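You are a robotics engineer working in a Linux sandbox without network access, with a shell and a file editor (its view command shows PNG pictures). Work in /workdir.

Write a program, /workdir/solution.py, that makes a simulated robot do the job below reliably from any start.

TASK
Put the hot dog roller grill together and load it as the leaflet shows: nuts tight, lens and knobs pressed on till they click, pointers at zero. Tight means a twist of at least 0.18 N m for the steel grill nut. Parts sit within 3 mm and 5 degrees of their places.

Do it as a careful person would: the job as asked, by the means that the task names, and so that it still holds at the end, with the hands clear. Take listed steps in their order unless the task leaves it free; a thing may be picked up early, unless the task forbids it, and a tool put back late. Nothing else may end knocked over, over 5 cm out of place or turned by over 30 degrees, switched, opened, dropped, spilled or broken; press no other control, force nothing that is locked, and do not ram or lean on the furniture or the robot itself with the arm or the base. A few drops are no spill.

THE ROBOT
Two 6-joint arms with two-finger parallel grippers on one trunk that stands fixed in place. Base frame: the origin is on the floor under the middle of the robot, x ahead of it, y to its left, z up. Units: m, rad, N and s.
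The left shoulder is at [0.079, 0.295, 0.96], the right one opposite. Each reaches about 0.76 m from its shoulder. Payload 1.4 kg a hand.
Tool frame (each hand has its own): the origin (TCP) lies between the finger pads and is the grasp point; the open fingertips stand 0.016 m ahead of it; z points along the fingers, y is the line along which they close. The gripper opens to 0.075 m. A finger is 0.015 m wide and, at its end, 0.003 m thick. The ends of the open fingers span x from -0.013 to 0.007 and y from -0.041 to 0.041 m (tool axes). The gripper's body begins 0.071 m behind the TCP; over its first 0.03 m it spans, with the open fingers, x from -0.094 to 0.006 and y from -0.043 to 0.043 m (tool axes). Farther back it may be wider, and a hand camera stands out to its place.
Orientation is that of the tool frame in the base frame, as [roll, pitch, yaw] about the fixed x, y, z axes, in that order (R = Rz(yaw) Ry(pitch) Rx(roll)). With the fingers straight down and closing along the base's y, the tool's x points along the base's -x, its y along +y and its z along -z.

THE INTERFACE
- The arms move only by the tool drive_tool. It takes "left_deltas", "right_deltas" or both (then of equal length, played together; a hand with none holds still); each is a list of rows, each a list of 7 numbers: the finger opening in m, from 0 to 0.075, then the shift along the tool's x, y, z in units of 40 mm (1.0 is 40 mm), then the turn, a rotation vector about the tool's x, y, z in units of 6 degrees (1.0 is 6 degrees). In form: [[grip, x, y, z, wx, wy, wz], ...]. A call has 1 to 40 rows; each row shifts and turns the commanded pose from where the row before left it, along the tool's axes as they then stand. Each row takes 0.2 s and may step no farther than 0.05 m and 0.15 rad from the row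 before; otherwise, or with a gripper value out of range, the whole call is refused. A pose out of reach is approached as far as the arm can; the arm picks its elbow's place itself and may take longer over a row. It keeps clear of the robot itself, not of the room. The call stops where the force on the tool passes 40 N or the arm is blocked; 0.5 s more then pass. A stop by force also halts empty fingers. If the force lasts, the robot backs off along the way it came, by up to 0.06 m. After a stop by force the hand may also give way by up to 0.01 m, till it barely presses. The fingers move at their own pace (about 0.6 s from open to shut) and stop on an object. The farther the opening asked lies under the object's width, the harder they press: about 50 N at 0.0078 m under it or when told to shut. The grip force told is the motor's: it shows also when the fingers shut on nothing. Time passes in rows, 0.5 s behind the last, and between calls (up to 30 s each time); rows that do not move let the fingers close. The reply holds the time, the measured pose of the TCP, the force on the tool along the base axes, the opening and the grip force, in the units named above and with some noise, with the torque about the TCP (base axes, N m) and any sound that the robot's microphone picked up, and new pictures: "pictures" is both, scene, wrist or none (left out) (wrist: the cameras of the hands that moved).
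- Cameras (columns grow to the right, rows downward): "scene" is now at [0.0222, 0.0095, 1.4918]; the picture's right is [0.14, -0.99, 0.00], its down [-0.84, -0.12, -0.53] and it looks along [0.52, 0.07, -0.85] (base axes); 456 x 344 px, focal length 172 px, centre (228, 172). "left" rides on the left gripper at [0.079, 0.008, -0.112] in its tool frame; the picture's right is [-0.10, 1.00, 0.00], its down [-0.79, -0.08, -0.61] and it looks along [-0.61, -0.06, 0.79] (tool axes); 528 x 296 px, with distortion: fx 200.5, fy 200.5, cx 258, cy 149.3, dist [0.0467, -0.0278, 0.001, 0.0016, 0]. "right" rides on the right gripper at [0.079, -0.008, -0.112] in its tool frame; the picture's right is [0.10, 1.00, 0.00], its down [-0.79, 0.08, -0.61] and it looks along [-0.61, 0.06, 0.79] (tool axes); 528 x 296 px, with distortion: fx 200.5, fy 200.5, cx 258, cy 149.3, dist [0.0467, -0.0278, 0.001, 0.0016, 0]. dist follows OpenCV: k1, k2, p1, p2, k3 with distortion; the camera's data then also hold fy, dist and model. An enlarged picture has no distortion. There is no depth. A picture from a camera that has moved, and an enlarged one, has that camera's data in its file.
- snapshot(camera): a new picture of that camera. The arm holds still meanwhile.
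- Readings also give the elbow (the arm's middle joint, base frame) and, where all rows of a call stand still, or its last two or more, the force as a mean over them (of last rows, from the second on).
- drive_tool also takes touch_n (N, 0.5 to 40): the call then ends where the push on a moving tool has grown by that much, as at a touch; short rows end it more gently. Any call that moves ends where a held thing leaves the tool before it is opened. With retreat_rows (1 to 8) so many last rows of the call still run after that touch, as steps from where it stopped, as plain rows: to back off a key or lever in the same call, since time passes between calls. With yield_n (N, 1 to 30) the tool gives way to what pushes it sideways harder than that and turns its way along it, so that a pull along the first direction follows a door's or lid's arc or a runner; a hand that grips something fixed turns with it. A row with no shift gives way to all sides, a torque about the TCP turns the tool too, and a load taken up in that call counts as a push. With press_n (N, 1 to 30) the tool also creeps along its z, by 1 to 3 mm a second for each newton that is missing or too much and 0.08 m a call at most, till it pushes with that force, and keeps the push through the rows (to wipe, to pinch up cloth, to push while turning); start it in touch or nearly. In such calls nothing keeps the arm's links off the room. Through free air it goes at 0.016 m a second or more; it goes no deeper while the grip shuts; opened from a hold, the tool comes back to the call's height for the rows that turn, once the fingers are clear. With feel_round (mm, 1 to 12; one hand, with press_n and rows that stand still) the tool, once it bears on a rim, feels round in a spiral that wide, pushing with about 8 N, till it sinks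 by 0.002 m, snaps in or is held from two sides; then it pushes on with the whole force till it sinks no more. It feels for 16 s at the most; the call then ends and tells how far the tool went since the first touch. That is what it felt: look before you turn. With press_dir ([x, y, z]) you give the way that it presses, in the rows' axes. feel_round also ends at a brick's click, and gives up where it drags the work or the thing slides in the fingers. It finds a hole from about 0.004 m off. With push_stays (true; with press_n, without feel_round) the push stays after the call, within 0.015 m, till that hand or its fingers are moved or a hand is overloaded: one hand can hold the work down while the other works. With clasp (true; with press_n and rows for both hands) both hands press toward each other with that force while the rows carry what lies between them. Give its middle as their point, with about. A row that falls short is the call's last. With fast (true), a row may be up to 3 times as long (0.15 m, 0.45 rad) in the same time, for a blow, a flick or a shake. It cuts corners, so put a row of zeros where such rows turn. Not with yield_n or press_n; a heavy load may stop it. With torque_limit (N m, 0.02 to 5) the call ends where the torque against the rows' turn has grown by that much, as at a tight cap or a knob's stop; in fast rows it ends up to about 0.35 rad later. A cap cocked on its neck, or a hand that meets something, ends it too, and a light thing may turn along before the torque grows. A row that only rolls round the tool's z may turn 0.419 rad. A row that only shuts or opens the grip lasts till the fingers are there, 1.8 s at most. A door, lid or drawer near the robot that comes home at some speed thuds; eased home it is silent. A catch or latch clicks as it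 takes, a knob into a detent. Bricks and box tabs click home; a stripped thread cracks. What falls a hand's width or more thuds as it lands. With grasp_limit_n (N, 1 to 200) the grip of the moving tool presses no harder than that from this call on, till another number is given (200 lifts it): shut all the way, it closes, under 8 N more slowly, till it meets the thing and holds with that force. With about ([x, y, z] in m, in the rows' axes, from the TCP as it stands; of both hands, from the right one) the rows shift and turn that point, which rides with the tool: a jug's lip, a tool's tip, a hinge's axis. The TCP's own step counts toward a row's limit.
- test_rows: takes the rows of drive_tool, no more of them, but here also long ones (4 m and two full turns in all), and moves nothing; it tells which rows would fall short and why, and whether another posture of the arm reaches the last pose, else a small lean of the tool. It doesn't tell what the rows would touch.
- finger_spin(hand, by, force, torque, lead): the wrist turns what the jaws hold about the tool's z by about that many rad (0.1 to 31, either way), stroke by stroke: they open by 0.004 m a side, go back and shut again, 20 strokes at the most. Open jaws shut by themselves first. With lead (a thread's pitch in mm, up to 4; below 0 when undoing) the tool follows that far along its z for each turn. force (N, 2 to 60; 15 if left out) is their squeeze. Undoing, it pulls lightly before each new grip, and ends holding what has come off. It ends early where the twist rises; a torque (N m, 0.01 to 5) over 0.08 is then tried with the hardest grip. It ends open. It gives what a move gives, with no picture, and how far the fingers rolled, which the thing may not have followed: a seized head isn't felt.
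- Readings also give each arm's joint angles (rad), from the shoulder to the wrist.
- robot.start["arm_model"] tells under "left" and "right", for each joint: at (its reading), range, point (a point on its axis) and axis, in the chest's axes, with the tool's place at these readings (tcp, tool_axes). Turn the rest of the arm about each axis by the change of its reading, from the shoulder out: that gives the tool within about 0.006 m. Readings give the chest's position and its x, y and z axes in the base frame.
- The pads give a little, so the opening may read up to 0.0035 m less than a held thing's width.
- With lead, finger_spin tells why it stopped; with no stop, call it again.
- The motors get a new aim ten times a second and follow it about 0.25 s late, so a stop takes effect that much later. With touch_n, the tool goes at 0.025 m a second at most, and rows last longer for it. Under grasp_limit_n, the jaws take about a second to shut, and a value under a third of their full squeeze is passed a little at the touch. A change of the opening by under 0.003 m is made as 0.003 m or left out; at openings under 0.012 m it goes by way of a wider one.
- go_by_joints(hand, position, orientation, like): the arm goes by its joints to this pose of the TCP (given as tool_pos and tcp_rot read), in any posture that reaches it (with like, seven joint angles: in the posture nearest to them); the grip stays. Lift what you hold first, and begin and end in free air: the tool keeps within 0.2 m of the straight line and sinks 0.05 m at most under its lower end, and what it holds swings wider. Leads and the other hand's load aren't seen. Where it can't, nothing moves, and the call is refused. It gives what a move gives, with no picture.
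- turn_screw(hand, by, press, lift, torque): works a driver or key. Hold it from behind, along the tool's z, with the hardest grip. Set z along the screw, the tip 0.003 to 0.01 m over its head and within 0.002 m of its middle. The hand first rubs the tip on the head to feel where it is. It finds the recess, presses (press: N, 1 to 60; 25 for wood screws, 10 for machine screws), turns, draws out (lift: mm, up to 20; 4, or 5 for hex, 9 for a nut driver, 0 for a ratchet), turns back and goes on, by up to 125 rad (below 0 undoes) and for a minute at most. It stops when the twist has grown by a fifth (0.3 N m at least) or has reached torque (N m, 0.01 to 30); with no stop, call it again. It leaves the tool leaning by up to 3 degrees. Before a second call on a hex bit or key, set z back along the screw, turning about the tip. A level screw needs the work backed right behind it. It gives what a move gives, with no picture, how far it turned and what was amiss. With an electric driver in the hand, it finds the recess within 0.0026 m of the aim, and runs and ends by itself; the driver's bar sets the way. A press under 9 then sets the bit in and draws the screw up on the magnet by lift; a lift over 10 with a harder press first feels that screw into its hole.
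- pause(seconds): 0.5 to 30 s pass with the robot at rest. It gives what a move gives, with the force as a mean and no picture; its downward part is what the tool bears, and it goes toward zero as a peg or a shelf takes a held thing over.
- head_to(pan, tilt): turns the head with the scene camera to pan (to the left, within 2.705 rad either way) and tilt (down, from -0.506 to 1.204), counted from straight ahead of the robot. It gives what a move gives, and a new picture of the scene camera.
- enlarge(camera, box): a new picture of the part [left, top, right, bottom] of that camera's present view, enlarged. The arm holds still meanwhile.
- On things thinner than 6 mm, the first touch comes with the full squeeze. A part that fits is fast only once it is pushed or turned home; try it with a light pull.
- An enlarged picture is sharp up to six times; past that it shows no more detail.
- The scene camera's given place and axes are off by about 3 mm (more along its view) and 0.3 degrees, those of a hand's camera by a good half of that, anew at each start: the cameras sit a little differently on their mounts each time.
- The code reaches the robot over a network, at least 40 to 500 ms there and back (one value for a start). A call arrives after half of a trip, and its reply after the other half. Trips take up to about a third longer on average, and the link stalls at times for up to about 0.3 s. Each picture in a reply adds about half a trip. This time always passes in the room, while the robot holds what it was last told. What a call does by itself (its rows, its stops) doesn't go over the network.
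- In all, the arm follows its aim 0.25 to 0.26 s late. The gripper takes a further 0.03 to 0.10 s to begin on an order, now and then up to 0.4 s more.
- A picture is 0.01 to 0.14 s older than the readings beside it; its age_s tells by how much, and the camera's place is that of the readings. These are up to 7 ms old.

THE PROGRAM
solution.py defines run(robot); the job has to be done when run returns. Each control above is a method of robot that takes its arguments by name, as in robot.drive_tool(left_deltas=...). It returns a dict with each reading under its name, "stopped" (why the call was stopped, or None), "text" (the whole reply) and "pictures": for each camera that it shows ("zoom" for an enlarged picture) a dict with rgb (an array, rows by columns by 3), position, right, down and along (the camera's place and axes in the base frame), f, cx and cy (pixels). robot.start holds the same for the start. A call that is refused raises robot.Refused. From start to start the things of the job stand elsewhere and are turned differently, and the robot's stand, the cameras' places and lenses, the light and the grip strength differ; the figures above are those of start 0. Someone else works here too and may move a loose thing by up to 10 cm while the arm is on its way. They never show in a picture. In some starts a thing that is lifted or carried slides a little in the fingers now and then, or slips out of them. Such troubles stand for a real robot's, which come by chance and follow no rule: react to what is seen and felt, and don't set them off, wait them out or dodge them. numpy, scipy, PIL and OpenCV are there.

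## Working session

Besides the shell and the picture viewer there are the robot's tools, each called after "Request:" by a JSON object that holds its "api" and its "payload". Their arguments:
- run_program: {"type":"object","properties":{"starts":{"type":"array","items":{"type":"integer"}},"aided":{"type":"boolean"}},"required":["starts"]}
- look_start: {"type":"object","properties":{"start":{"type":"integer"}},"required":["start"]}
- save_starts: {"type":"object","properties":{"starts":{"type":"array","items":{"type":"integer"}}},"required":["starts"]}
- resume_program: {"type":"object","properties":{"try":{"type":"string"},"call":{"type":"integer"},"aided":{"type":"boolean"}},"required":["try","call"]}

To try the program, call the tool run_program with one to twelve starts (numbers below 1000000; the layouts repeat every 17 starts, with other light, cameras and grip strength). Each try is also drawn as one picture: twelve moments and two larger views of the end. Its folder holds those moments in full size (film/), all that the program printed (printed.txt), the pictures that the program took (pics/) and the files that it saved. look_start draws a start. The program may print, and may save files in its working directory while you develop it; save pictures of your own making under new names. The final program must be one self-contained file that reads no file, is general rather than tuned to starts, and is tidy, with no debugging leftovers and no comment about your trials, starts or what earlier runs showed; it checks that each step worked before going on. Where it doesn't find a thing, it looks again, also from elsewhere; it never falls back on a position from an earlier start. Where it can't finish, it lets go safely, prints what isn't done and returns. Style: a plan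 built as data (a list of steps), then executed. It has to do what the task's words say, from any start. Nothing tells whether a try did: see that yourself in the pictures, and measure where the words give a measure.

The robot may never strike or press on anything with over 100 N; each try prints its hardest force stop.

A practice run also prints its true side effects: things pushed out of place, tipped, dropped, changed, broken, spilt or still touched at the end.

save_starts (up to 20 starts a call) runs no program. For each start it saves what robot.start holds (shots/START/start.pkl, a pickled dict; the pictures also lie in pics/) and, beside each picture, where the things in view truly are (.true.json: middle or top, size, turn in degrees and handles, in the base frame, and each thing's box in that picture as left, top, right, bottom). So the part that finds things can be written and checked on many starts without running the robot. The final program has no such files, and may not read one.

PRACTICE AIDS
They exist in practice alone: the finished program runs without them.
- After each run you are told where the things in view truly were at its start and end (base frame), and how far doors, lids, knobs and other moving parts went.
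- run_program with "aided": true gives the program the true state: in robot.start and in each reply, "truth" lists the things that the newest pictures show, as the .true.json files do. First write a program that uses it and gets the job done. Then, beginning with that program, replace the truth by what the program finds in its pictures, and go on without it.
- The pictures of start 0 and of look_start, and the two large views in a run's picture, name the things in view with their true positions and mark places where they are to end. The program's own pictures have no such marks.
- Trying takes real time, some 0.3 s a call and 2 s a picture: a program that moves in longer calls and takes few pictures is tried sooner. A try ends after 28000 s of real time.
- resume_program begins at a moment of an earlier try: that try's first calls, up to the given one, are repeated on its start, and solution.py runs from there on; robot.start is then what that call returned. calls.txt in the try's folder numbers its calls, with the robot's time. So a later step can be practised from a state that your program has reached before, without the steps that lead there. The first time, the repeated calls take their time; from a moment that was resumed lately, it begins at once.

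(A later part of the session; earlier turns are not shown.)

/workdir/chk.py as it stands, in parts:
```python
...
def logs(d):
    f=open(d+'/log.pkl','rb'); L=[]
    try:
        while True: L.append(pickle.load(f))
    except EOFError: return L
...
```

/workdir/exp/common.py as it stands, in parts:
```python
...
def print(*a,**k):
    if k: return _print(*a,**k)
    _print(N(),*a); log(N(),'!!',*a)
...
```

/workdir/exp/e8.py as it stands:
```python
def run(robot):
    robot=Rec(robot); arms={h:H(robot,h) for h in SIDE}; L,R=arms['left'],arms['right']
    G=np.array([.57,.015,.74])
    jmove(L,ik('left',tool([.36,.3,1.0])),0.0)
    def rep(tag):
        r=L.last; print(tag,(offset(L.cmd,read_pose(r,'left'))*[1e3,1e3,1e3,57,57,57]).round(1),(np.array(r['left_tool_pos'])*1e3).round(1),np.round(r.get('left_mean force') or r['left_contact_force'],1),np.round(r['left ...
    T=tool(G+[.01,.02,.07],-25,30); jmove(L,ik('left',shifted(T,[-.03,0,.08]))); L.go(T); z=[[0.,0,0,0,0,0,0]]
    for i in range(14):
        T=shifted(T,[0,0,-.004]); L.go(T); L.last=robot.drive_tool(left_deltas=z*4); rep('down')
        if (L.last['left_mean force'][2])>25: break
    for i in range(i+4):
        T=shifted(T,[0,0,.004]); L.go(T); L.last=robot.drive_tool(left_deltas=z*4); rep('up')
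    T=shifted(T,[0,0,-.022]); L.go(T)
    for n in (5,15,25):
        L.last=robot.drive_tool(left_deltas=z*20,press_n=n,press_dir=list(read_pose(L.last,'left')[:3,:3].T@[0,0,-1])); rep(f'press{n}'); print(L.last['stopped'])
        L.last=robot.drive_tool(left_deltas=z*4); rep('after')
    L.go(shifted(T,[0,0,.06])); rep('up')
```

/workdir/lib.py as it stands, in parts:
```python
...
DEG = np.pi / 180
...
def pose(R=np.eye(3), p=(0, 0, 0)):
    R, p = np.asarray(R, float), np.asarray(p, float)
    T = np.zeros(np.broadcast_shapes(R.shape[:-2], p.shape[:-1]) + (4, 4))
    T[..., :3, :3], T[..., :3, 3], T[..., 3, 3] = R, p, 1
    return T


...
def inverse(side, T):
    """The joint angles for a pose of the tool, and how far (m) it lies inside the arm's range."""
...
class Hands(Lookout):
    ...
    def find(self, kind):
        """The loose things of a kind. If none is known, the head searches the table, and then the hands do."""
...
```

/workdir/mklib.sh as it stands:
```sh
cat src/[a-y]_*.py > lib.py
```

```bash
cd /workdir && sed -n 271,520p src/j_job.py; cat src/k_plan.py
```

```text
            grasp = plan_grasp(self.scene, thing, relay.second)
            if not grasp:
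                raise Trouble(f"the other hand can't take the {thing.kind.name} over")
            self.pick(grasp, giver)

    # -- putting it down

    def goal_for(self, arm, home):
        """Among the load's poses at home that look alike, the best for the arm; None if it reaches none."""
        tool, cost = rate_drops(self.scene, arm, arm.held, home, inv(arm.in_hand())[None], least=1, brushing=20)
        return nearest_twin(arm.held.kind, home, tool[0] @ arm.in_hand()) if np.isfinite(cost[0]) else None

    def set_down(self, arm, place):
        def over(height):
            return arm.above(place @ inv(arm.in_hand()), height * MM)

        thing = arm.held
        self.travel_to(arm, over(35))
        self.see_held(arm)
        arm.settle(over(24), 1.5, 3, 1.5, 2)
        self.lower(arm, over, 22, 0)
        self.release(arm)
        thing.T = level(thing.T, place[2, 3])
        thing.doubt = resting(thing.kind, thing.T, 3, 2)

    def lay_aside(self, arm, for_good=False):
        """Put the load back where it lay, or else on a free place nearby."""
        thing = arm.held
        places = [thing.T] if thing.T[2, 3] < TABLE_Z + 0.03 else []
        if for_good or not thing.kind.stand:
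            free = self.scene.places(thing, arm.load()[:, 3])
            places += list(free[np.argsort(norm(offset(arm.load(), free) * np.repeat((1, 0.05), 3)))[:800:4]])
        for place in places:
            goal = self.goal_for(arm, place)
            if goal is not None:
                return self.set_down(arm, goal)

    def seat(self, arm, home):
        """Bring the load over its home and let it down there."""
        kind, goal = arm.held.kind, self.goal_for(arm, home)
        if goal is None:
            raise Trouble(f"the {kind.name} can't be brought to its place as it is held")

        def over(height):
            return shifted(goal, height * MM * EZ) @ inv(arm.in_hand())

        self.travel_to(arm, over(kind.entry + 24))
        for _ in range(3):
            self.aim_at(arm, goal)
            arm.correct(arm.move(over(kind.entry + 11)), 0.8)
            arm.settle(over(kind.entry + 5), 1.5, 2.5, 0.8, 3)
            self.aim_at(arm, goal)
            if kind.unguided:
                self.see_from_above(arm)
            arm.settle(over(kind.entry + 3), 0.7, 2.5, 0.5)
            if norm(offset(arm.load(), goal)[:2]) < 2.5 * MM and self.lower(arm, over, kind.entry, kind.proud):
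                return
            arm.move(over(kind.entry + 22), 0.008)
        raise Trouble(f"the {kind.name} doesn't go into its place")

    def lower(self, arm, over, height, floor):
        """Let the load down to the floor height in steps, pushing a little where it lags. False if it is blocked."""
        push, moment = 0, arm.moment
        while push < 5 and norm(arm.moment - moment) < 0.35:
            goal = max(height - 7, floor)
            miss = arm.move(over(goal), 0.003, push=-push * EZ)
            height, before = goal - miss[2] / MM, height
            if height < floor + 1.5 and (push > arm.held.kind.weight or arm.held.kind is WIENER):
                return True
            push += 1.2 * (before - height < 3 or goal == floor)
        return height < floor + 2.5

    def release(self, arm):
        """Open the fingers as far as there is room, and lift the hand off."""
        thing, kind = arm.held, arm.held.kind
        thing.T, arm.held = arm.load(), None
        with suppress(Trouble):
            arm.relax()
        openings = (kind.width + np.linspace(5, 2 * kind.play, 6)) * MM
        rooms = np.array([self.scene.clearance(arm, arm.q[None], opening, 0.003, [thing])[0] for opening in openings])
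        arm.jaws(openings[rooms > rooms.max() - 0.5 * MM][-1], grasp_limit_n=200)
        arm.move(arm.above(arm.tool(), 0.035), 0.008)

    def check(self, arm, thing, home):
        """Look with the hand and the head whether a thing sits at home."""
        kind, goal = thing.kind, nearest_twin(thing.kind, home, thing.T)
        view = arm.view(padded(apply(goal, kind.shape.surface()), 0.03))
        self.see_grill(arm, view)
        views, screens = [view, self.overview()], self.screens(arm, [thing])
        doubt = spread(1.5, 1.5) if kind.period else spread((0.4, 0.4, 2), (1, 1, 3))
        fit = locate(kind.shape, goal, doubt, views, screens)
        miss = offset(goal, fit.T)
        thing.T, thing.doubt = fit.T, doubt
        if fit.share < 0.2 and fit.count > 20:
            raise Trouble(f"the {kind.name} isn't at its place")
        if norm(miss[:3]) > 2.8 * MM or norm(miss[3:]) > 4.5 * DEG:
            raise Trouble(f"the {kind.name} sits {norm(miss[:3]) / MM:.1f} mm and {norm(miss[3:]) / DEG:.1f} degrees off")
        thing.T = goal


# ---------------------------------------------------------------- the steps of the job

class Job(Hands):
    SNAP_PUSHES = 2, 6, 10, 14, 17, 20, 23, 26, 29  # N
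    TIGHT = 0.3  # N m over the friction of a free nut; the task asks for 0.18

    def home(self, step):
        return self.scene.grill @ at(*np.multiply(step.place[:3], MM)) @ turn(EZ, step.place[3] * DEG)

    def put(self, step):
        """Put a loose part at the step's place. Returns the part."""
        kind, home = step.kind, self.home(step)
        arm = next((arm for arm in self.arms if arm.held), None) or self.fetch(kind, shifted(home, step.drop * MM * EZ))
        thing = arm.held
        self.seat(arm, shifted(home, step.drop * MM * EZ))
        thing.astray = True
        self.release(arm)
        self.check(arm, thing, shifted(home, kind.proud * MM * EZ))
        thing.placed, thing.astray = True, False
        return thing

    def tighten(self, step, nut):
        """Screw a nut down, stroke by stroke, until it holds against the twist that makes it tight."""
        nut.T = shifted(self.home(step), MM * EZ)
        arm, tools = max([(arm, plan_strokes(self.scene, arm, nut)) for arm in self.arms], key=lambda p: len(p[1]))
        if len(tools) < 3:
            raise Trouble("no hand can turn the nut")
        self.calibrate(arm)
        arm.opening = 0.05
        self.travel_to(arm, arm.above(tools[0], 0.03))
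        self.see_grill(arm, arm.view(padded(nut.T[:3, 3], 0.07)))
        arm.settle(tools[0], 1.5, 2, 1.5, 3)
        free, stiff = [0.05], False
        for _ in range(8 * 45 // (len(tools) - 1)):
            if stiff and self.wring(arm, nut, self.TIGHT + np.median(free)):
                self.lift_off(arm, 0.05)
                return self.check(arm, nut, self.home(step))
            stiff = not stiff and not self.stroke(arm, nut, tools, free)
            reached = norm(offset(tools, arm.tool())[:, 3:]).argmin()
            miss = arm.follow(0.05, tools[reached::-1])
            arm.correct(miss, 0.4)
            if norm(miss[:3]) > 0.005:
                arm.settle(tools[0], 2, 3, 2, 3)
        raise Trouble("the nut doesn't get tight")

    def stroke(self, arm, nut, tools, free):
        """Give a nut one stroke with a light grip, and note the twist among the free ones. False if it resists."""
        try:
            miss = arm.follow(0, tools[1:], -1.5 * EZ, grasp_limit_n=24, torque_limit=0.15)
        except Trouble:
            return False
        if not arm.grips(NUT):
            raise Trouble("the fingers missed the nut")
        free.append(arm.twist_about(nut.T[:3, 3]))
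        return free[-1] < np.median(free) + 0.1 and norm(miss[:2]) < 0.004

    def wring(self, arm, nut, twist):
        """Turn a nut on in small steps with the hardest grip. True once it has held against the twist."""
        arm.jaws(0, grasp_limit_n=200)
        if not arm.grips(NUT):
            raise Trouble("the fingers missed the nut")
        arm.relax()
        start, felt = inv(nut.T) @ arm.tool(), []
        for angle in np.arange(1, 30) * 1.2 * DEG:
            arm.move(nut.T @ turn(EZ, -angle) @ start)
            felt.append(arm.twist_about(nut.T[:3, 3]))
            if min(felt[-2:]) > twist - 0.05 and felt[-1] > twist:
                return True
            if len(felt) > 6 and max(felt[-4:]) < twist / 2.5:
                break
        return False

    def press(self, step, thing):
        """Press a part onto its post with the shut fingertips until it snaps."""
        home = self.home(step)
        top = apply(home, (0, 0, np.concatenate(thing.kind.shape.corners)[:, 2].max() + thing.kind.proud * MM))
        plan = least(plan_press(self.scene, arm, thing, top) for arm in self.arms)
        if not plan:
            raise Trouble(f"no hand can press the {thing.kind.name} on")
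        arm, tool = plan.arm, plan.tool
        self.calibrate(arm)
        arm.opening = 0
        self.travel_to(arm, arm.above(tool, 0.025))
        self.see_grill(arm, arm.view(padded(top, 0.07)))
        arm.settle(arm.above(tool, 0.006), 1, 2.5, 1.5, 4)
        arm.sounds = ""
        for push in self.SNAP_PUSHES:
            miss = arm.move(tool, 0.005, push=-push * EZ)
            if arm.heard_snap() or norm(miss[:2]) > 0.008:
                break
        arm.move(tool, 0.012)
        arm.move(arm.above(tool, 0.035))
        if not arm.heard_snap():
            raise Trouble(f"the {thing.kind.name} hasn't clicked")
        self.check(arm, thing, home)

    # -- after a mishap

    def lift_off(self, arm, opening):
        """Stop pushing, set the fingers and raise the hand."""
        with suppress(Trouble):
            arm.relax()
        arm.jaws(opening, **{"grasp_limit_n": 200} if opening else {})
        arm.move(arm.above(arm.tool(), 0.035), 0.008)

    def recover(self, keep_hold):
        """Take the hands clear of the work, and look for what is no longer where it was."""
        for arm in self.arms:
            if arm.held:
                with suppress(Trouble):
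                    arm.jaws(0)
                if not arm.grips(arm.held.kind):
                    arm.held.T, arm.held = arm.load(), None
            if arm.tool()[2, 3] < TABLE_Z + 0.15:
                around = not arm.held and arm.width > MM
                self.lift_off(arm, max(arm.opening, arm.width + 0.008 * (arm.squeeze > 1)) if around else 0)
        self.follow_grill()
        thing, holding = self.thing, [arm for arm in self.arms if arm.held]
        if holding and not keep_hold:
            self.lay_aside(holding[0])
        elif not holding and thing in self.scene.things and not thing.placed and (thing.misses or not thing.astray):
            self.find_again(thing)

    def persist(self, action, step, *arguments, tries=6):
        """Try an action until it works."""
        for done in range(tries):
            try:
                return action(step, *arguments)
            except (Trouble, self.robot.Refused) as trouble:
                print(f"{step.name}: {trouble}")
            with suppress(Trouble, self.robot.Refused):
                self.recover(keep_hold=done % 2 == 0)
        raise Trouble("it went wrong too often")

    def withdraw(self):
        """Set down what the hands still hold, and take them clear."""
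        for arm in self.arms if self.scene else ():
            with suppress(Trouble, self.robot.Refused):
                if arm.held:
                    self.lay_aside(arm, for_good=True)
                self.travel(arm, PARKED)


# ---------------------------------------------------------------- the plan

@dataclass
class Step:
    """Put a part of a kind at a place in the grill's frame (mm, degrees), and fasten it."""
    name: str
    kind: Kind
    place: tuple
    fasten: str = ""  # the method of Job that fastens it
    drop: float = 0  # how far over its place it is let go


def make_plan():
    sides = ("left", 1), ("right", -1)
    return [
        Step("drip pan", PAN, (BED_X, 0, DECK_Z, 90)),
        *[Step(f"roller {i + 1}", ROLLER, (x, 0, AXLE_Z, 90)) for i, x in enumerate(SLOT_XS[::-1])],
        *[Step(f"{side} axle cover", COVER, (BED_X, j * STUD_Y, WALL_Z, 0)) for side, j in sides],
        *[Step(f"{side} nut", NUT, (BED_X, j * STUD_Y, WALL_Z + COVER_HEIGHT, 0), "tighten") for side, j in sides],
        Step("lens", LENS, (SHAFT_X, 0, DECK_Z, 0), "press"),
        *[Step(f"{side} knob", KNOB, (SHAFT_X, j * SHAFT_Y, DECK_Z, 0), "press") for side, j in sides],
        Step("splash guard", GUARD, (BRACKET_X, 0, DECK_Z, 90)),
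        *[Step(f"wiener {i + 1}", WIENER, (x - 15, 0, 90.7, 90), drop=8) for i, x in enumerate(SLOT_XS[:0:-1])],
    ]


def carry_out(job, step):
    thing = job.persist(job.put, step)
    if step.fasten:
        job.persist(getattr(job, step.fasten), step, thing, tries=3)


def run(robot):
    job, plan = Job(robot), make_plan()
    try:
        job.survey()
        while plan:
            carry_out(job, plan[0])
            plan.pop(0)
        print("The grill is put together and loaded.")
    except (Trouble, robot.Refused) as trouble:
        print(f"Stopped: {trouble}. Not done: {', '.join(step.name for step in plan)}.")
    finally:
        job.withdraw()
```

```bash
cd /workdir && cat exp/rec.py exp/common.py exp/e13.py; cat chk.py; cat pm.sh; ls runs | tail -30; nproc
```

```text
import pickle, time, os
np.set_printoptions(precision=2,suppress=True,linewidth=200)
U=np.array([1e3]*3+[57.3]*3)
LOG=[]
def log(*a):
    with open('trace.txt','a') as f: print(*a,file=f)
def F(v,d=1): return '['+' '.join(f'{x:.{d}f}' for x in np.ravel(v))+']'
class Rec:
    def __init__(s,robot):
        s.r=robot; s.start=robot.start; s.Refused=robot.Refused; s.f=open('log.pkl','wb'); s.n=0; s.dump('start',{},robot.start); s.t=0; s.job=None; s.base=0; LOG.append(s)
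    def dump(s,name,k,r):
        d={a:b for a,b in r.items() if a!='pictures'}
        d['pictures']={c:{a:b for a,b in p.items() if a!='rgb'} for c,p in r.get('pictures',{}).items()}
        pickle.dump((s.n,name,k,d),s.f); s.f.flush()
    def __getattr__(s,name):
        if name.startswith('__'): raise AttributeError(name)
        def call(**k):
            r=getattr(s.r,name)(**k); s.n+=1; s.dump(name,k,r); s.t=r.get('t',s.t)
            if r.get('stopped'): log(f'#{s.n} STOPPED',r['stopped'])
            if r.get('heard'): log(f'#{s.n} HEARD',r['heard'])
            return r
        return call
def N(): return f'#{LOG[0].n}'
def overlay(view,shape,T,screens,name):
    im=cv2.resize(view.rgb[:,:,::-1],None,fx=1.5,fy=1.5,interpolation=cv2.INTER_CUBIC)
    P=view.visible(shape,T,screens,5)[0]
    for u,v in (view.project(apply(T,P))+0.5)*1.5-0.5: cv2.circle(im,(int(round(u*4)),int(round(v*4))),3,(0,255,0),-1,cv2.LINE_AA,2)
    cv2.putText(im,name,(3,14),0,.5,(255,255,0),1); cv2.imwrite(f'o_{name.split()[0]}.jpg',im,[cv2.IMWRITE_JPEG_QUALITY,88])
def shape_name(shape): return 'grill' if shape is GRILL else next((k.name.split()[-1] for k in KINDS if k.shape is shape),'fingers')
_locate=locate
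LAST={}
def locate(shape,prior,cov,views,screens=(),**k):
    fit=_locate(shape,prior,cov,views,screens,**k); LAST.update(shape=shape,cov=cov,fit=fit,prior=prior,T=fit.T.copy(),views=[(v,v.camera.copy()) for v in views]); return fit
_observe=Arm.observe
def observe(self,shape,place,views,slack,screens=(),*a,**k):
    tool=self.tool(); t0=time.process_time(); r=_observe(self,shape,place,views,slack,screens,*a,**k); fit=LAST['fit']
    name=f'{LOG[0].n:04d}_{shape_name(shape)}'
    for i,(v,cam) in enumerate(LAST['views']):
        keep=v.camera; v.camera=cam; overlay(v,shape,LAST['T'],screens,name+'b'*i+f' {fit.share:.2f}'); v.camera=keep
    log(N(),'SEE',self.side[0],shape_name(shape),'ok' if r else 'FAIL',f'share {fit.share:.2f} n {fit.count} off',F(offset(LAST['prior'],LAST['T'])*U),'sd',F(np.sqrt(np.diag(fit.covariance))*U,2),'tool',F(offset(tool,self.tool())*U),f'{time.process_time()-t0:.1f}s')
    return r
Arm.observe=observe
_move=Arm.move
def move(self,T,*a,**k):
    way=offset(self.tool(),T); r=_move(self,T,*a,**k)
    log(N(),'  mv',self.side[0],'way',F((way*U)[:3],0),'miss',F(offset(self.tool(),T)*U),'lead',F((self.lead*U)[:3],0),'F',F(self.force),'M',F(self.moment,2),f'w {self.width*1e3:.1f}'+(' push '+F(k['push']) if 'push' in k else ''))
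    return r
Arm.move=move
_swing=Arm.swing
def swing(self,path,*a,**k):
    _swing(self,path,*a,**k); log(N(),' swing',self.side[0],'q',F(self.q/DEG,0),'miss',F(offset(self.reading,self.aim)*U),f't {LOG[0].t:.0f}')
Arm.swing=swing
_jaws=Arm.jaws
def jaws(self,o,**k):
    tool=self.tool(); _jaws(self,o,**k); log(N(),' jaws',self.side[0],f'{o*1e3:.1f} -> {self.width*1e3:.1f} f {self.reply[self.side+"_gripper_force"]:.0f} moved',F(offset(tool,self.tool())*U),'F',F(self.force))
Arm.jaws=jaws
def H(job,x,y,z,yaw=0): return job.scene.grill@at(x*MM,y*MM,z*MM)@turn(EZ,yaw*DEG)
def show(job,T): L=inv(job.scene.grill)@T; return F(L[:3,3]*1e3)+f' yaw {heading(L)/DEG:.1f}'
def say(*a): print(*a); log(N(),'==',*a)
def dump_state(job,name):
    pickle.dump(dict(grill=job.scene.grill,leaflet=job.scene.leaflet,fixtures=[(next((k.name for k in KINDS if k.stand is s),None),T) for s,T in job.scene.fixtures[2:]],things=[(t.kind.name,t.T,t.doubt,t.placed,t.astray) for t in job.scene.things],fix=job.head.fix,
        arms=[dict({k:getattr(a,k) for k in ('x','P','aim','q','lash','lead','opening','grip','calibrated','mount','reading')},held=job.scene.things.index(a.held) if a.held else None) for a in job.arms]),open(name,'wb'))

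def checkpoint(job,name): dump_state(job,f'state_{LOG[0].n+getattr(LOG[0],"base",0)}_{name}.pkl')
def restore(robot,path):
    st=pickle.load(open(path,'rb')); now=robot.start; s0=int(path.split('_start')[1].split('/')[0]); robot.base=int(path.split('state_')[1].split('_')[0])
    first=pickle.load(open(os.path.dirname(path)+'/first.pkl','rb')); robot.start=first; job=Job(robot); robot.start=now
    K={k.name:k for k in KINDS}; sc=job.scene=Scene(st['grill'],st['leaflet']); sc.fixtures+=[(K[n].stand,T) for n,T in st['fixtures']]; sc.things=[Thing(K[n],*r) for n,*r in st['things']]
    job.head.fix=st['fix']; job.head.wide.camera=job.head.wide.camera@st['fix']
    for a,d in zip(job.arms,st['arms']):
        held=d.pop('held'); a.__dict__.update(d); a.held=None if held is None else sc.things[held]
        x,P=a.x.copy(),a.P.copy(); a.note(now); a.x,a.P=x,P
    pickle.dump(first,open('first.pkl','wb')); return job
def begin(robot):
    pickle.dump(robot.start,open('first.pkl','wb')); return Job(robot)
def which(robot):
    import glob
    for f in glob.glob('/workdir/shots/*/start.pkl'):
        s=pickle.load(open(f,'rb'))
        if norm(np.subtract(s['left_tool_pos'],robot.start['left_tool_pos']))+norm(s['pictures']['scene']['position']-np.array(robot.start['pictures']['scene']['position']))<0.0015: return int(f.split('/')[-2])
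def snap(job,arm,name,pts):
    v=arm.view(pts); cv2.imwrite(f'z_{LOG[0].n:04d}_{name}.jpg',v.rgb[:,:,::-1]); return v
def hsnap(job,name,pts):
    v=job.head.view(pts); cv2.imwrite(f'z_{LOG[0].n:04d}_{name}.jpg',v.rgb[:,:,::-1]); return v
def traced(cls,name,before=None,after=None):
    f=getattr(cls,name)
    def g(self,*a,**k):
        if before: log(N(),'>>',name,before(self,*a,**k))
        r=f(self,*a,**k)
        if after: log(N(),'<<',name,after(self,r,*a,**k))
        return r
    setattr(cls,name,g)
def tilt(T): return np.arccos(-T[2,2])/DEG
traced(Job,'pick',lambda j,g,*a:f'{g.thing.kind.name} {g.arm.side} cost {g.cost:.1f} hold {F(g.hold[:3,3]*1e3,0)} tilt {tilt(g.hold):.0f} lean {lean(g.tool):.0f} '+show(j,g.thing.T))
traced(Job,'pull',lambda j,p:f'{p.thing.kind.name} {p.arm.side} cost {p.cost:.1f} tilt {tilt(p.start):.0f} push {p.push} '+show(j,p.thing.T)+' way '+F(p.way*1e3,0)+' to '+show(j,p.end),lambda j,r,p:show(j,p.thing.T))
traced(Job,'relay',lambda j,r:f'{r.first.thing.kind.name} {r.first.arm.side}->{r.second.arm.side} cost {r.cost:.1f} to '+show(j,r.tool@inv(r.first.hold)))
traced(Job,'find_again',lambda j,t:f'{t.kind.name} '+show(j,t.T))
traced(Job,'lower',None,lambda j,r,arm,*a:f'{r} '+show(j,arm.load()))
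traced(Job,'recover',lambda j,**k:k)
_check=Job.check
def check(self,arm,thing,home):
    LAST['fit']=None
    try: return _check(self,arm,thing,home)
    finally:
        fit=LAST['fit']
        if fit is not None and LAST['shape'] is thing.kind.shape:
            sc=self.screens(arm,[thing]); prior,views,cov=LAST['prior'],LAST['views'],LAST['cov']
            for i,(v,cam) in enumerate(views): overlay(v,thing.kind.shape,fit.T,sc,f'{LOG[0].n:04d}_check{i} {fit.share:.2f}')
            log(N(),'<< check',thing.kind.name,f'share {fit.share:.2f} n {fit.count} off',F(offset(prior,fit.T)*U),'sd',F(np.sqrt(np.diag(fit.covariance))*U,2))
            keep=[(v.__dict__.pop('maps'),v.__dict__.update(maps={})) for v,c in views]
            pickle.dump((thing.kind.name,prior,cov,[({k:x for k,x in v.__dict__.items() if k not in('image','screens')},[(sh.__dict__,T,m) for sh,T,m in v.screens]) for v,c in views],self.scene.grill,[(t.kind.name,t.T) for t in self.scene.things if t is not thing],arm.tool(),arm.width),open(f'chk_{LOG[0].n:04d}.pkl','wb'))
Job.check=check
_over=Job.overview
def overview(self):
    try: return _over(self)
    finally: fit=LAST['fit']; log(N(),'OVER',f'share {fit.share:.2f} n {fit.count} off',F(offset(LAST['prior'],fit.T)*U))
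Job.overview=overview
_follow=Arm.follow
def follow(self,o,poses,*a,**k):
    r=_follow(self,o,poses,*a,**k); log(N(),'  fo',self.side[0],len(poses),'miss',F(r*U),'F',F(self.force),'M',F(self.moment,2),f'w {self.width*1e3:.1f} f {self.squeeze:.0f} t {LOG[0].t:.0f}'); return r
Arm.follow=follow
_tw=Arm.twist_about
def tw(self,p): r=_tw(self,p); log(N(),f'  twist {r:.2f} yaw {heading(self.tool())/DEG:.1f}'); return r
Arm.twist_about=tw
traced(Job,'lay_aside',lambda j,*a,**k:'')
traced(Job,'wring',lambda j,*a:'',lambda j,r,*a:r)
traced(Job,'press',lambda j,*a:'')
traced(Job,'sight',None,lambda j,r,k,*a:f'{k.name} '+(show(j,r.T) if r else 'none'))
_print=print
def print(*a,**k):
    if k: return _print(*a,**k)
    _print(N(),*a); log(N(),'!!',*a)
def go(job,steps):
    fails=0
    try:
        for step in steps:
            checkpoint(job,step.name.replace(' ','_')); log(N(),'== STEP',step.name,f't {LOG[0].t:.0f} cpu {time.process_time():.0f}')
            try: carry_out(job,step)
            except Trouble as e:
                print('GAVE UP',step.name,e); fails+=1
                if fails>1 or any(a.held for a in job.arms): break
                for t in job.scene.things:
                    if t.astray: t.astray,t.placed=False,True
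    finally:
        job.withdraw(); checkpoint(job,'end'); hsnap(job,'end',padded(H(job,0,0,60)[:3,3],0.16)); print(f'END t {LOG[0].t:.0f} cpu {time.process_time():.0f}')
def run(robot):
    robot=Rec(robot); job=begin(robot); job.survey(); sc=job.scene
    say([sum(t.kind is k for t in sc.things) for k in KINDS]); go(job,make_plan())
"""helpers to look at saved check views"""
import sys,types,pickle,glob,numpy as np,cv2
S=types.ModuleType('sol'); sys.modules['sol']=S; exec(compile(open('/workdir/lib.py').read(),'lib.py','exec'),S.__dict__)
globals().update({k:v for k,v in S.__dict__.items() if not k.startswith('__')})
np.set_printoptions(precision=2,suppress=True,linewidth=200); U=np.array([1e3]*3+[57.3]*3); K={k.name:k for k in KINDS}
def load(path):
    name,prior,cov,vs,grill,things,tool,width=pickle.load(open(path,'rb')); views=[]
    for d,scr in vs:
        v=View(dict(rgb=d['rgb'],f=d['f'],cx=d['centre'][0]+.5,cy=d['centre'][1]+.5),d['camera'])
        for sd,T,m in scr: s=Shape(); s.__dict__.update(sd); v.screens.append((s,T,m))
        views.append(v)
    screens=[(hand_shape(width),tool,2*MM),(GRILL,grill,.5*MM)]+[(K[n].shape,T,.5*MM) for n,T in things]
    return types.SimpleNamespace(kind=K[name],prior=prior,cov=cov,views=views,grill=grill,screens=screens,tool=tool,width=width,things=things)
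def draw(v,items,box=None,s=2.,gamma=.6,spacing=6):
    im=(255*(v.rgb[:,:,::-1]/255.)**gamma).astype(np.uint8); im=cv2.resize(im,None,fx=s,fy=s,interpolation=cv2.INTER_CUBIC)
    for (shape,T,scr),col in zip(items,[(0,255,0),(255,255,0),(255,0,255)]):
        P=v.visible(shape,T,scr,spacing)[0]
        for u,w in (v.project(apply(T,P))+0.5)*s-0.5: cv2.circle(im,(int(round(u*4)),int(round(w*4))),3,col,-1,cv2.LINE_AA,2)
    if box is not None: im=im[int(max(box[1],0)*s):int(box[3]*s),int(max(box[0],0)*s):int(box[2]*s)]
    return im
def around(v,p,r): c=v.project(np.array(p)); return [c[0]-r,c[1]-r,c[0]+r,c[1]+r]
def sheet(ims,cols,path='/workdir/v/a.png'):
    h=max(i.shape[0] for i in ims); w=max(i.shape[1] for i in ims); rows=-(-len(ims)//cols); o=np.zeros((rows*h,cols*w,3),np.uint8)
    for n,i in enumerate(ims): o[n//cols*h:n//cols*h+i.shape[0],n%cols*w:n%cols*w+i.shape[1]]=i
    cv2.imwrite(path,o); print(o.shape)
import json,functools
@functools.lru_cache(None)
def logs(d):
    f=open(d+'/log.pkl','rb'); L=[]
    try:
        while True: L.append(pickle.load(f))
    except EOFError: return L
@functools.lru_cache(None)
def picmap(d):
    out={}; files=sorted(glob.glob(d+'/pics/*_zoom.png'),key=lambda f:int(f.split('/')[-1].split('_')[0])); i=0
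    for n,name,k,r in logs(d):
        if 'zoom' in r['pictures']: out[n]=(files[i],k['camera'],r['pictures']['zoom']); i+=1
    assert i==len(files); return out
def state(d,n):
    fs=sorted(glob.glob(d+'/state_*.pkl'),key=lambda f:int(f.split('state_')[1].split('_')[0])); f=next((f for f in fs if int(f.split('state_')[1].split('_')[0])>=n),fs[-1]); return pickle.load(open(f,'rb'))
def pic(d,n):
    """view of call n with a rough camera, the arm (or None), the state"""
    f,cam,p=picmap(d)[n]; p=dict(p,rgb=cv2.imread(f)[:,:,::-1]); st=state(d,n)
    if cam=='scene': return View(p,camera_pose(p)@st['fix']),None,st
    a=Arm(types.SimpleNamespace(start=pickle.load(open(d+'/first.pkl','rb'))),cam); s=st['arms'][list(SIDES).index(cam)]
    a.note(next(r for m,_,_,r in logs(d)[n::-1] if cam+'_tool_pos' in r)); a.x=s['x'].copy(); a.x[a.PLAY]=0
    return View(p,a.camera()),a,st
def anchor(v,st,screens,cov=spread(4,.8)):
    f=locate(GRILL,st['grill'],cov,[v],screens,enough=.9); v.camera=st['grill']@inv(f.T)@v.camera; return f.share
def rel(G,T): L=inv(G)@T; return np.r_[L[:3,3]*1e3,Rotation.from_matrix(L[:3,:3]).as_euler('xyz',degrees=True)]
# parallel mock
export OMP_NUM_THREADS=1 OPENBLAS_NUM_THREADS=1; sh mklib.sh; echo "$@" | tr ' ' '\n' | timeout 560 xargs -P2 -n1 python3 mock.py 2>&1 | sort -n
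012_start0
012_start1
012_start10
012_start12
012_start13
012_start15
012_start2
012_start3
012_start5
012_start6
012_start7
013_start7
014_start7
015_start3
015_start7
015_start9
016_start10
016_start11
016_start7
017_start2
017_start6
017_start7
018_start17
018_start19
018_start23
018_start24
019_start17
019_start19
019_start23
019_start24
2
```

```bash
cd /workdir && cat mock2.py | head -150
```

```text
"""dry run of solution.py with its tracing wrappers"""
import re,sys
src=open('/workdir/mock.py').read()
src=src.replace("open('/workdir/lib.py')","open('/workdir/solution.py')").split("Job.overview=lambda")[0]
src=src.replace("s.job=None; s.worst","s.job=None; s.worst")
exec(src)
START,SEED=int(sys.argv[1]),0; RNG=np.random.default_rng(0)
def head_to(s,**k): return dict(s.start)
Robot.head_to=head_to
Job.survey=survey; Job.find_again=find_again; Arm.give=lambda s,q,w=None:np.zeros(6); Job.wring=lambda *a:True
S._locate=lambda shape,T,*a,**k:Fit(T,np.eye(6)*1e-8,0.8,100)
robot=Robot(START); _b=S.begin
def begin(r): robot.job=_b(r); return robot.job
S.begin=begin
_mp=S.make_plan; S.make_plan=lambda:[s for s in _mp() if any(w in s.name for w in sys.argv[2].split(','))]
S.run(robot); os.system('grep -c . trace.txt; grep "!!" trace.txt | head; ls | wc -l')
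```

```bash
cd /workdir && cat mock.py; grep -n "STEP drip" -A75 runs/019_start19/trace.txt | cut -c1-210
```

```text
"""kinematic stand-in: python3 mock.py START[:seed] ...  (runs the plan with perfect tracking and perfect sight)"""
import sys,os,pickle,json,glob,time,numpy as np,types
os.makedirs('/tmp/mock%d'%os.getpid(),exist_ok=True); os.chdir('/tmp/mock%d'%os.getpid())
S=types.ModuleType('sol'); sys.modules['sol']=S; exec(compile(open('/workdir/lib.py').read(),'lib.py','exec'),S.__dict__)
globals().update({k:v for k,v in S.__dict__.items() if not k.startswith('__')})
class Robot:
    class Refused(Exception): pass
    def __init__(s,n):
        s.start=pickle.load(open(f'/workdir/shots/{n}/start.pkl','rb')); s.state={k:v for k,v in s.start.items() if k!='pictures'}; s.state.update(stopped=None,text='',pictures={}); s.job=None; s.worst=(1,'')
        s.T={h:pose(Rotation.from_euler('xyz',s.start[h+'_tcp_rot']).as_matrix(),s.start[h+'_tool_pos']) for h in SIDES}
    def drive_tool(s,**k):
        for h in SIDES:
            for r in k.get(h+'_deltas',[]):
                d=np.array(r[1:])*np.repeat((0.04,6*DEG),3); assert norm(d[:3])<=0.05 and norm(d[3:])<=0.15,d
                s.T[h]=s.T[h]@nudged(np.eye(4),d); s.state['t']+=0.2; t=s.job.thing
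                s.state.update({h+'_tool_pos':s.T[h][:3,3].copy(),h+'_tcp_rot':Rotation.from_matrix(s.T[h][:3,:3]).as_euler('xyz'),h+'_gripper_width':r[0] or (t.kind.width*MM if t else 0),h+'_contact_force':np.zeros(3),h+'_moment':np.array([0,0,0.3]),h+'_gripper_force':50,'heard':'snap'})
        s.state['t']+=0.7; return dict(s.state)
    def enlarge(s,**k): s.state['t']+=0.3; return dict(stopped=None,text='',pictures={'zoom':dict(s.start['pictures'][k['camera']],dist=None)})
def scene_of(n,seed):
    tr=json.load(open(f'/workdir/shots/{n}/pics/000_scene.true.json'))['things']
    g=[t for t in tr if t['name']=='roller grill'][0]; G=at(*g['centre'][:2],0.74)@turn(EZ,(g['yaw']+90)*DEG)
    sc=Scene(G,G@(at(.136,-.006)@turn(EZ,-5.8*DEG) if n==15 else at(.114,-.002))); K={'pan':PAN,'roller':ROLLER,'cover':COVER,'guard':GUARD,'wiener':WIENER,'nut':NUT,'knob':KNOB}
    for t in tr:
        k=K.get(t['name'].split()[-1])
        if k:
            T=at(*t['centre'][:2],0.74+k.rest*MM)@turn(EZ,(t['yaw']+90*(k in(COVER,KNOB)))*DEG); sc.things.append(Thing(k,T,spread(1,1)))
            if k.stand: sc.fixtures.append((k.stand,T))
    for k,x,y in ((LENS,-.17,0),(KNOB,-.19,-.06),(NUT,-.16,-.12)): sc.things.append(Thing(k,G@at(x,y)@turn(EZ,n*1.3),spread(1,1)))
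    if seed:
        for t in sc.things:
            if t.kind in (PAN,COVER):
                for _ in range(200):
                    T=nudged(t.T,np.r_[RNG.uniform(-.04,.04,2),0,0,0,RNG.uniform(-1.57,1.57)])
                    if sc.room(t,T[None],0.01)[0]>0.008: t.T=T; break
    return sc
def survey(self):
    for arm in self.arms: arm.swing([PARKED],0.035)
    self.scene=scene_of(START,SEED)
def observe(self,shape,place,views,*a,**k): return Fit(place(self.x),np.eye(6)*1e-8,0.8,100)
def find_again(self,t):
    for _ in range(20):
        T=nudged(t.T,np.r_[RNG.normal(size=2)*0.005,0,0,0,RNG.normal()*6*DEG])
        if self.scene.room(t,T[None],0.005)[0]>0: t.T=T; break
    return True
Job.overview=lambda s:None; Job.wring=lambda *a:True; Job.survey=survey; Arm.observe=observe; Job.find_again=find_again; Arm.give=lambda s,q,w=None:np.zeros(6); S.locate=lambda shape,T,*a,**k:Fit(T,np.eye(6)*1e-8,0.8,100)
LINE=[]
def tr(name,f):
    g=getattr(Job,name)
    def h(self,p,*a): LINE.append(f(self,p)); return g(self,p,*a)
    setattr(Job,name,h)
def show(job,T): L=inv(job.scene.grill)@T; return f'({L[0,3]*1e3:.0f},{L[1,3]*1e3:.0f},{heading(L)/DEG%180:.0f})'
tr('pick',lambda j,g:f'{g.arm.side[0]}{g.cost:.0f}'); tr('pull',lambda j,p:f'PULL{"top" if p.push else ""}{show(j,p.thing.T)*VERB}{show(j,p.end)*VERB}'); tr('relay',lambda j,r:f'RELAY{"air"*r.in_air}{show(j,r.tool@inv(r.first.hold))*VERB}')
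VERB=int(os.environ.get('VERB',0)); ONLY=os.environ.get('ONLY','').split(',')
if __name__=='__main__':
    for a in sys.argv[1:]:
        START,SEED=(list(map(int,a.split(':')))+[0])[:2]; RNG=np.random.default_rng(START*100+SEED); robot=Robot(START); robot.job=job=Job(robot); job.survey(); LINE.clear(); t0=time.process_time(); last=None
        job.persist=lambda action,*args,**k:action(*args)
        for step in make_plan():
            home=job.scene.grill@at(*np.multiply(step.place[:3],MM))@turn(EZ,step.place[3]*DEG)
            if step.kind is not last: LINE.append('|'+step.kind.name.split()[-1][:3]); last=step.kind
            try:
                if not any(w in step.name for w in ONLY): raise KeyError
                carry_out(job,step)
            except (Trouble,KeyError) as e:
                if isinstance(e,Trouble): LINE.append(f'**FAIL {e} {show(job,job.scene.loose(step.kind)[0].T)}**')
                t=job.scene.loose(step.kind)[0]; t.T,t.placed=home,True
                for arm in job.arms: arm.held=None
        print(a,' '.join(LINE),f't {robot.state["t"]:.0f} cpu {time.process_time()-t0:.0f}',flush=True)
6:#16 == STEP drip pan t 26 cpu 28
7-#17  swing l q [-4 -8 110 52 90 -0] miss [-1.9 -0.8 -2.9 -0.0 0.6 0.2] t 62
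8-#18 SEE l fingers ok share 0.84 n 126 off [-1.9 -0.2 1.5 -0.1 0.0 0.0] sd [0.19 0.13 0.22 0.10 0.22 0.29] tool [0.0 -0.0 0.0 -0.0 -0.0 -0.0] 0.0s
9-#19 SEE l grill ok share 0.72 n 457 off [-21.6 3.7 -17.4 1.0 4.8 -0.2] sd [0.32 0.18 0.34 0.14 0.17 0.10] tool [-0.7 0.6 9.8 -1.0 -4.8 0.2] 1.0s
10-#20 SEE l grill ok share 0.74 n 827 off [0.0 0.1 0.2 0.1 0.1 0.0] sd [0.12 0.07 0.12 0.05 0.06 0.04] tool [-0.3 0.2 -0.2 -0.1 -0.1 -0.0] 0.1s
11-#21  swing l q [7 -15 145 15 98 -51] miss [-0.2 0.3 -0.1 0.4 -0.2 -0.5] t 68
12-#22 SEE l grill ok share 0.78 n 654 off [4.3 2.1 -1.4 0.1 -0.0 0.1] sd [0.19 0.13 0.15 0.07 0.06 0.04] tool [-4.2 -1.6 1.4 -0.1 0.0 -0.0] 0.1s
13-#23  swing l q [-11 1 120 38 89 53] miss [1.2 -0.1 -0.2 -0.4 0.2 0.3] t 74
14-#24 SEE l grill ok share 0.75 n 819 off [-0.3 -2.4 0.6 -0.2 0.0 -0.1] sd [0.11 0.09 0.12 0.07 0.07 0.05] tool [0.2 1.7 -0.7 0.2 -0.0 0.2] 0.1s
15-#24 >> pull drip pan left cost 14.0 tilt 45 push 0 [137.7 -322.2 0.2] yaw 36.1 way [-78 -8 0] to [78.9 -297.8 0.4] yaw 23.7
16-#25  swing l q [12 69 52 21 108 78] miss [0.8 -0.3 -2.8 0.3 -0.0 0.0] t 85
17-#26 SEE l pan ok share 0.63 n 219 off [5.4 2.3 7.6 -0.1 -0.8 0.6] sd [0.93 0.26 0.50 0.18 0.16 0.20] tool [-3.7 -0.6 -6.6 0.0 0.6 -0.2] 0.4s
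18-#27   mv l way [19 -6 -16] miss [2.3 -2.8 1.6 0.0 -1.1 0.1] lead [0 0 0] F [-1.7 1.7 0.1] M [0.00 0.00 -0.02] w 0.0
19-#28   mv l way [2 -3 2] miss [-2.6 -0.0 -3.4 0.1 0.6 -0.1] lead [2 -2 1] F [4.1 -1.2 -1.1] M [0.02 0.00 0.00] w 0.0
20-#29   mv l way [-3 -0 -3] miss [-0.2 -0.5 0.5 -0.0 -0.1 -0.1] lead [-0 -2 -1] F [-4.0 1.7 1.6] M [-0.01 -0.04 0.00] w 0.0
21-#30   mv l way [9 -5 -12] miss [2.2 -0.8 3.6 -0.2 -0.8 -0.1] lead [-0 -2 -1] F [-1.6 0.0 0.1] M [-0.01 0.04 0.00] w 0.0
22-#31   mv l way [2 -1 4] miss [9.5 -2.5 23.8 -0.7 -2.9 -0.0] lead [1 -3 1] F [0.1 0.7 0.3] M [-0.01 0.01 0.01] w 0.0
23-#32   mv l way [-16 -5 24] miss [-12.5 1.8 -18.1 0.9 2.4 -0.0] lead [8 -4 10] F [0.7 -0.3 -0.2] M [0.00 0.00 -0.04] w 0.0 push [0.0 0.0 0.0]
24-#33   mv l way [-39 -1 -18] miss [-17.0 -1.1 -20.8 1.7 5.3 -1.5] lead [2 -3 4] F [1.5 -0.5 0.4] M [0.03 -0.06 0.05] w 0.0 push [0.0 0.0 0.0]
25-#34   mv l way [-43 -4 -21] miss [3.2 0.4 5.0 0.4 0.7 -0.1] lead [-4 -4 -2] F [0.0 -0.8 1.0] M [0.00 0.03 -0.01] w 0.0 push [0.0 0.0 0.0]
26-#35   mv l way [3 0 5] miss [3.7 0.3 4.6 0.4 0.7 -0.1] lead [-2 -4 0] F [-1.5 0.5 -0.3] M [0.01 0.00 0.03] w 0.0
27-#37   mv l way [4 0 30] miss [1.1 -0.7 4.8 -0.0 -0.2 -0.1] lead [0 0 0] F [0.3 -0.2 -1.5] M [-0.02 -0.03 0.00] w 0.0
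28-#37 >> find_again drip pan [78.9 -297.8 0.4] yaw 23.7
29-#38  swing l q [-57 -17 114 80 90 0] miss [-0.7 -1.5 -0.8 -0.4 0.1 -0.4] t 109
30-#40 << sight drip pan [137.2 -322.7 0.3] yaw 36.2
31-#40 << pull [78.9 -297.8 0.4] yaw 23.7
32-#40 >> pull drip pan left cost 15.0 tilt 40 push 0 [137.2 -322.7 0.3] yaw 36.2 way [-71 31 0] to [101.7 -291.5 0.4] yaw 14.0
33-#41  swing l q [11 70 51 27 75 -112] miss [0.8 -4.8 -2.2 -0.4 -0.7 -0.6] t 127
34-#42 SEE l pan ok share 0.63 n 163 off [6.2 0.5 3.1 0.1 -0.2 -1.1] sd [0.31 0.78 0.81 0.39 0.26 0.24] tool [-1.7 -0.4 -2.5 -0.0 0.3 0.0] 0.3s
35-#43   mv l way [18 -14 -18] miss [0.9 -4.2 -0.2 -0.4 -0.7 -0.6] lead [0 0 0] F [-2.6 -0.2 -0.1] M [0.01 -0.01 0.03] w 0.0
36-#44   mv l way [1 -4 -0] miss [-0.4 -2.0 -0.1 0.0 0.2 -0.2] lead [1 -3 -0] F [-0.2 0.2 -0.5] M [0.02 0.03 -0.02] w 0.0
37-#45   mv l way [-0 -2 -0] miss [-0.2 0.0 -0.0 0.2 0.2 0.0] lead [0 -4 -0] F [-2.6 0.6 0.3] M [0.00 0.00 0.06] w 0.0
38-#46   mv l way [8 -6 -12] miss [8.8 -0.4 20.1 -0.3 -2.3 0.4] lead [0 -4 -0] F [-0.3 0.8 0.7] M [-0.01 0.00 0.02] w 0.0
39-#47 STOPPED stopped in row 1 (left hand): the arm was blocked; the commanded pose is now the measured one
40-#47 !! drip pan: stopped in row 1 (left hand): the arm was blocked; the commanded pose is now the measured one
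41-#47 >> recover {'keep_hold': True}
42-#49  jaws l 0.0 -> 0.0 f 39 moved [-0.1 0.0 -0.1 -0.0 -0.0 0.0] F [0.8 0.1 -0.4]
43-#50 STOPPED stopped in row 5 (left hand): the arm was blocked; the commanded pose is now the measured one
44-#50 >> pull drip pan left cost 20.5 tilt 50 push 0 [140.2 -325.7 0.3] yaw 35.1 way [-58 -5 0] to [98.6 -308.4 0.4] yaw 25.7
45-#51  swing l q [12 69 59 12 110 76] miss [10.0 -2.3 17.2 -0.1 -3.1 0.3] t 155
46-#52 SEE l pan ok share 0.74 n 186 off [1.1 2.3 0.5 -0.2 -0.3 1.7] sd [0.99 0.27 0.36 0.14 0.12 0.21] tool [-0.5 -0.6 -0.3 0.1 0.1 -0.1] 0.4s
47-#53   mv l way [25 -11 -0] miss [7.9 -3.3 17.5 -0.4 -2.6 0.1] lead [0 0 0] F [-2.7 0.8 0.4] M [-0.02 -0.04 0.00] w 0.0
48-#54   mv l way [8 -3 18] miss [3.4 -0.9 11.5 -0.5 -2.3 -0.1] lead [6 -2 8] F [1.5 -0.1 -1.5] M [0.01 0.05 0.03] w 0.0
49-#55   mv l way [3 -1 12] miss [2.3 -0.1 10.1 -0.4 -2.6 -0.0] lead [8 -3 15] F [-3.7 0.9 1.0] M [0.01 -0.03 0.00] w 0.0
50-#56   mv l way [12 -5 -2] miss [4.1 -1.6 15.0 -0.3 -3.2 -0.0] lead [9 -3 15] F [-0.1 0.0 0.7] M [0.00 0.00 0.04] w 0.0
51-#57   mv l way [4 -2 15] miss [-7.0 1.3 -0.1 0.6 0.1 0.0] lead [12 -4 15] F [3.1 -0.3 -1.2] M [0.04 0.05 0.02] w 0.0
52-#58   mv l way [-26 -0 -0] miss [-24.2 2.7 -36.4 2.9 7.2 -0.9] lead [8 -3 15] F [1.3 -0.6 1.7] M [-0.02 -0.06 -0.02] w 0.0 push [0.0 0.0 0.0]
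53-#59   mv l way [-44 1 -36] miss [1.4 -2.0 5.8 0.5 0.7 -0.6] lead [2 -2 9] F [2.4 -0.7 0.7] M [0.01 0.01 0.00] w 0.0 push [0.0 0.0 0.0]
54-#60   mv l way [-18 -4 6] miss [2.0 -0.3 5.9 0.4 -0.1 -0.2] lead [2 -3 12] F [1.3 -1.1 -0.6] M [-0.01 0.00 -0.02] w 0.0 push [0.0 0.0 0.0]
55-#61   mv l way [2 -0 6] miss [3.2 -0.7 5.4 0.2 -0.5 -0.2] lead [3 -3 15] F [-0.1 -0.2 -0.6] M [0.00 -0.04 0.02] w 0.0
56-#63   mv l way [4 0 30] miss [10.8 -2.0 26.5 -0.7 -3.2 0.1] lead [0 0 0] F [-0.1 0.5 -0.3] M [0.01 -0.01 -0.02] w 0.0
57-#63 >> find_again drip pan [98.6 -308.4 0.4] yaw 25.7
58-#64  swing l q [-54 -16 112 82 92 3] miss [-3.9 0.6 -6.8 -0.6 -2.4 -0.2] t 178
59-#65 << sight drip pan [150.2 -338.7 0.4] yaw 42.8
60-#65 << pull [98.6 -308.4 0.4] yaw 25.7
61-#65 >> pull drip pan left cost 25.1 tilt 55 push 0 [150.2 -338.7 0.4] yaw 42.8 way [-55 17 0] to [121.3 -315.2 0.4] yaw 27.6
62-#66  swing l q [12 73 55 7 112 75] miss [8.8 -2.9 17.9 -0.4 -2.7 0.1] t 196
63-#67 SEE l pan ok share 0.81 n 192 off [1.8 1.2 0.7 -0.3 -0.1 -0.2] sd [0.96 0.29 0.30 0.13 0.11 0.26] tool [-0.4 -0.2 -0.6 0.1 0.1 -0.0] 0.4s
64-#68   mv l way [24 -12 2] miss [5.8 -3.7 14.9 -0.7 -2.3 -0.3] lead [0 0 0] F [-1.2 0.1 0.0] M [0.03 -0.03 -0.03] w 0.0
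65-#69   mv l way [6 -4 15] miss [4.4 -1.6 14.1 -0.3 -2.1 0.1] lead [4 -3 8] F [-2.1 -0.3 0.3] M [0.00 0.01 -0.01] w 0.0
66-#70   mv l way [4 -2 14] miss [0.7 -0.8 9.6 -0.1 -1.8 -0.2] lead [7 -4 15] F [-0.6 -0.3 -0.2] M [0.01 -0.01 0.03] w 0.0
67-#71   mv l way [10 -7 -2] miss [4.2 -1.5 9.8 -0.1 -2.0 0.0] lead [8 -4 15] F [-1.4 0.6 0.2] M [0.03 0.01 0.03] w 0.0
68-#72   mv l way [4 -1 10] miss [10.1 -0.6 30.8 -0.4 -3.4 0.1] lead [11 -5 15] F [2.3 -1.4 -0.8] M [0.02 0.04 0.04] w 0.0
69-#73   mv l way [-8 5 31] miss [-8.5 5.9 0.3 0.8 0.5 0.3] lead [15 -6 15] F [-0.5 -0.1 0.1] M [-0.01 0.00 0.01] w 0.0 push [0.0 0.0 0.0]
70-#74   mv l way [-27 12 0] miss [-32.2 10.3 -56.0 3.7 10.4 0.3] lead [11 -3 15] F [4.3 -0.6 2.3] M [0.02 -0.13 0.02] w 0.0 push [0.0 0.0 0.0]
71-#75   mv l way [-50 16 -56] miss [-0.3 0.6 5.7 1.3 0.7 0.6] lead [5 2 9] F [2.1 -0.5 -1.3] M [0.00 0.04 -0.01] w 0.0 push [0.0 0.0 0.0]
72-#76   mv l way [-0 1 6] miss [2.0 -0.1 6.6 1.2 0.3 0.5] lead [5 3 12] F [-0.7 -0.2 1.5] M [-0.01 -0.02 -0.01] w 0.0
73-#78   mv l way [4 -1 30] miss [9.8 -2.5 26.9 -0.6 -3.0 -0.1] lead [0 0 0] F [1.1 0.2 -0.4] M [0.03 -0.03 0.00] w 0.0
74-#78 >> find_again drip pan [121.3 -315.2 0.4] yaw 27.6
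75-#79  swing l q [-55 -16 112 82 92 2] miss [-1.9 0.2 -8.1 -0.7 -2.2 -0.2] t 219
76-#80 << sight drip pan [160.7 -348.8 0.3] yaw 47.5
77-#80 << pull [121.3 -315.2 0.4] yaw 27.6
78-#80 >> pull drip pan left cost 37.7 tilt 55 push 0 [160.7 -348.8 0.3] yaw 47.5 way [-55 -18 0] to [114.9 -330.7 0.4] yaw 43.4
79-#81  swing l q [13 75 56 4 114 107] miss [9.9 -2.1 18.3 -0.4 -3.0 -0.1] t 237
80-#82 SEE l pan ok share 0.68 n 202 off [2.1 1.3 0.2 -0.3 -0.1 0.0] sd [0.82 0.46 0.35 0.13 0.15 0.28] tool [-0.3 -0.3 -0.2 0.1 0.1 -0.0] 0.4s
81-#83   mv l way [30 3 5] miss [5.6 -1.4 14.0 -0.4 -1.9 -0.1] lead [0 0 0] F [-3.1 0.5 0.7] M [-0.01 -0.01 0.01] w 0.0
```

```bash
cd /workdir && sh mklib.sh && cat > /tmp/a.py <<'E'
from chk import *
L=logs('runs/019_start19')
for n,name,k,r in L:
    if 25<=n<=35 or 51<=n<=59:
        if name=='drive_tool':
            rows=np.array(k['left_deltas']); T=pose(Rotation.from_euler('xyz',r['left_tcp_rot']).as_matrix(),r['left_tool_pos'])
            print(n,len(rows),np.array(r['left_joint angles'])/DEG, np.array(r['left_tool_pos'])*1e3, 'mine',inverse('left',T)[0]/DEG)
            t=r['text']; i=t.find('t:'); print('    ',t[:300].replace('\n',' | ') if 'short' in t or 'reach' in t else '')
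print(L[31][3]['text'])
E
PYTHONPATH=. python3 /tmp/a.py
```

```text
Traceback (most recent call last):
  File "/tmp/a.py", line 1, in <module>
    from chk import *
  File "/workdir/chk.py", line 2, in <module>
    import sys,types,pickle,glob,numpy as np,cv2
ModuleNotFoundError: No module named 'cv2'
```

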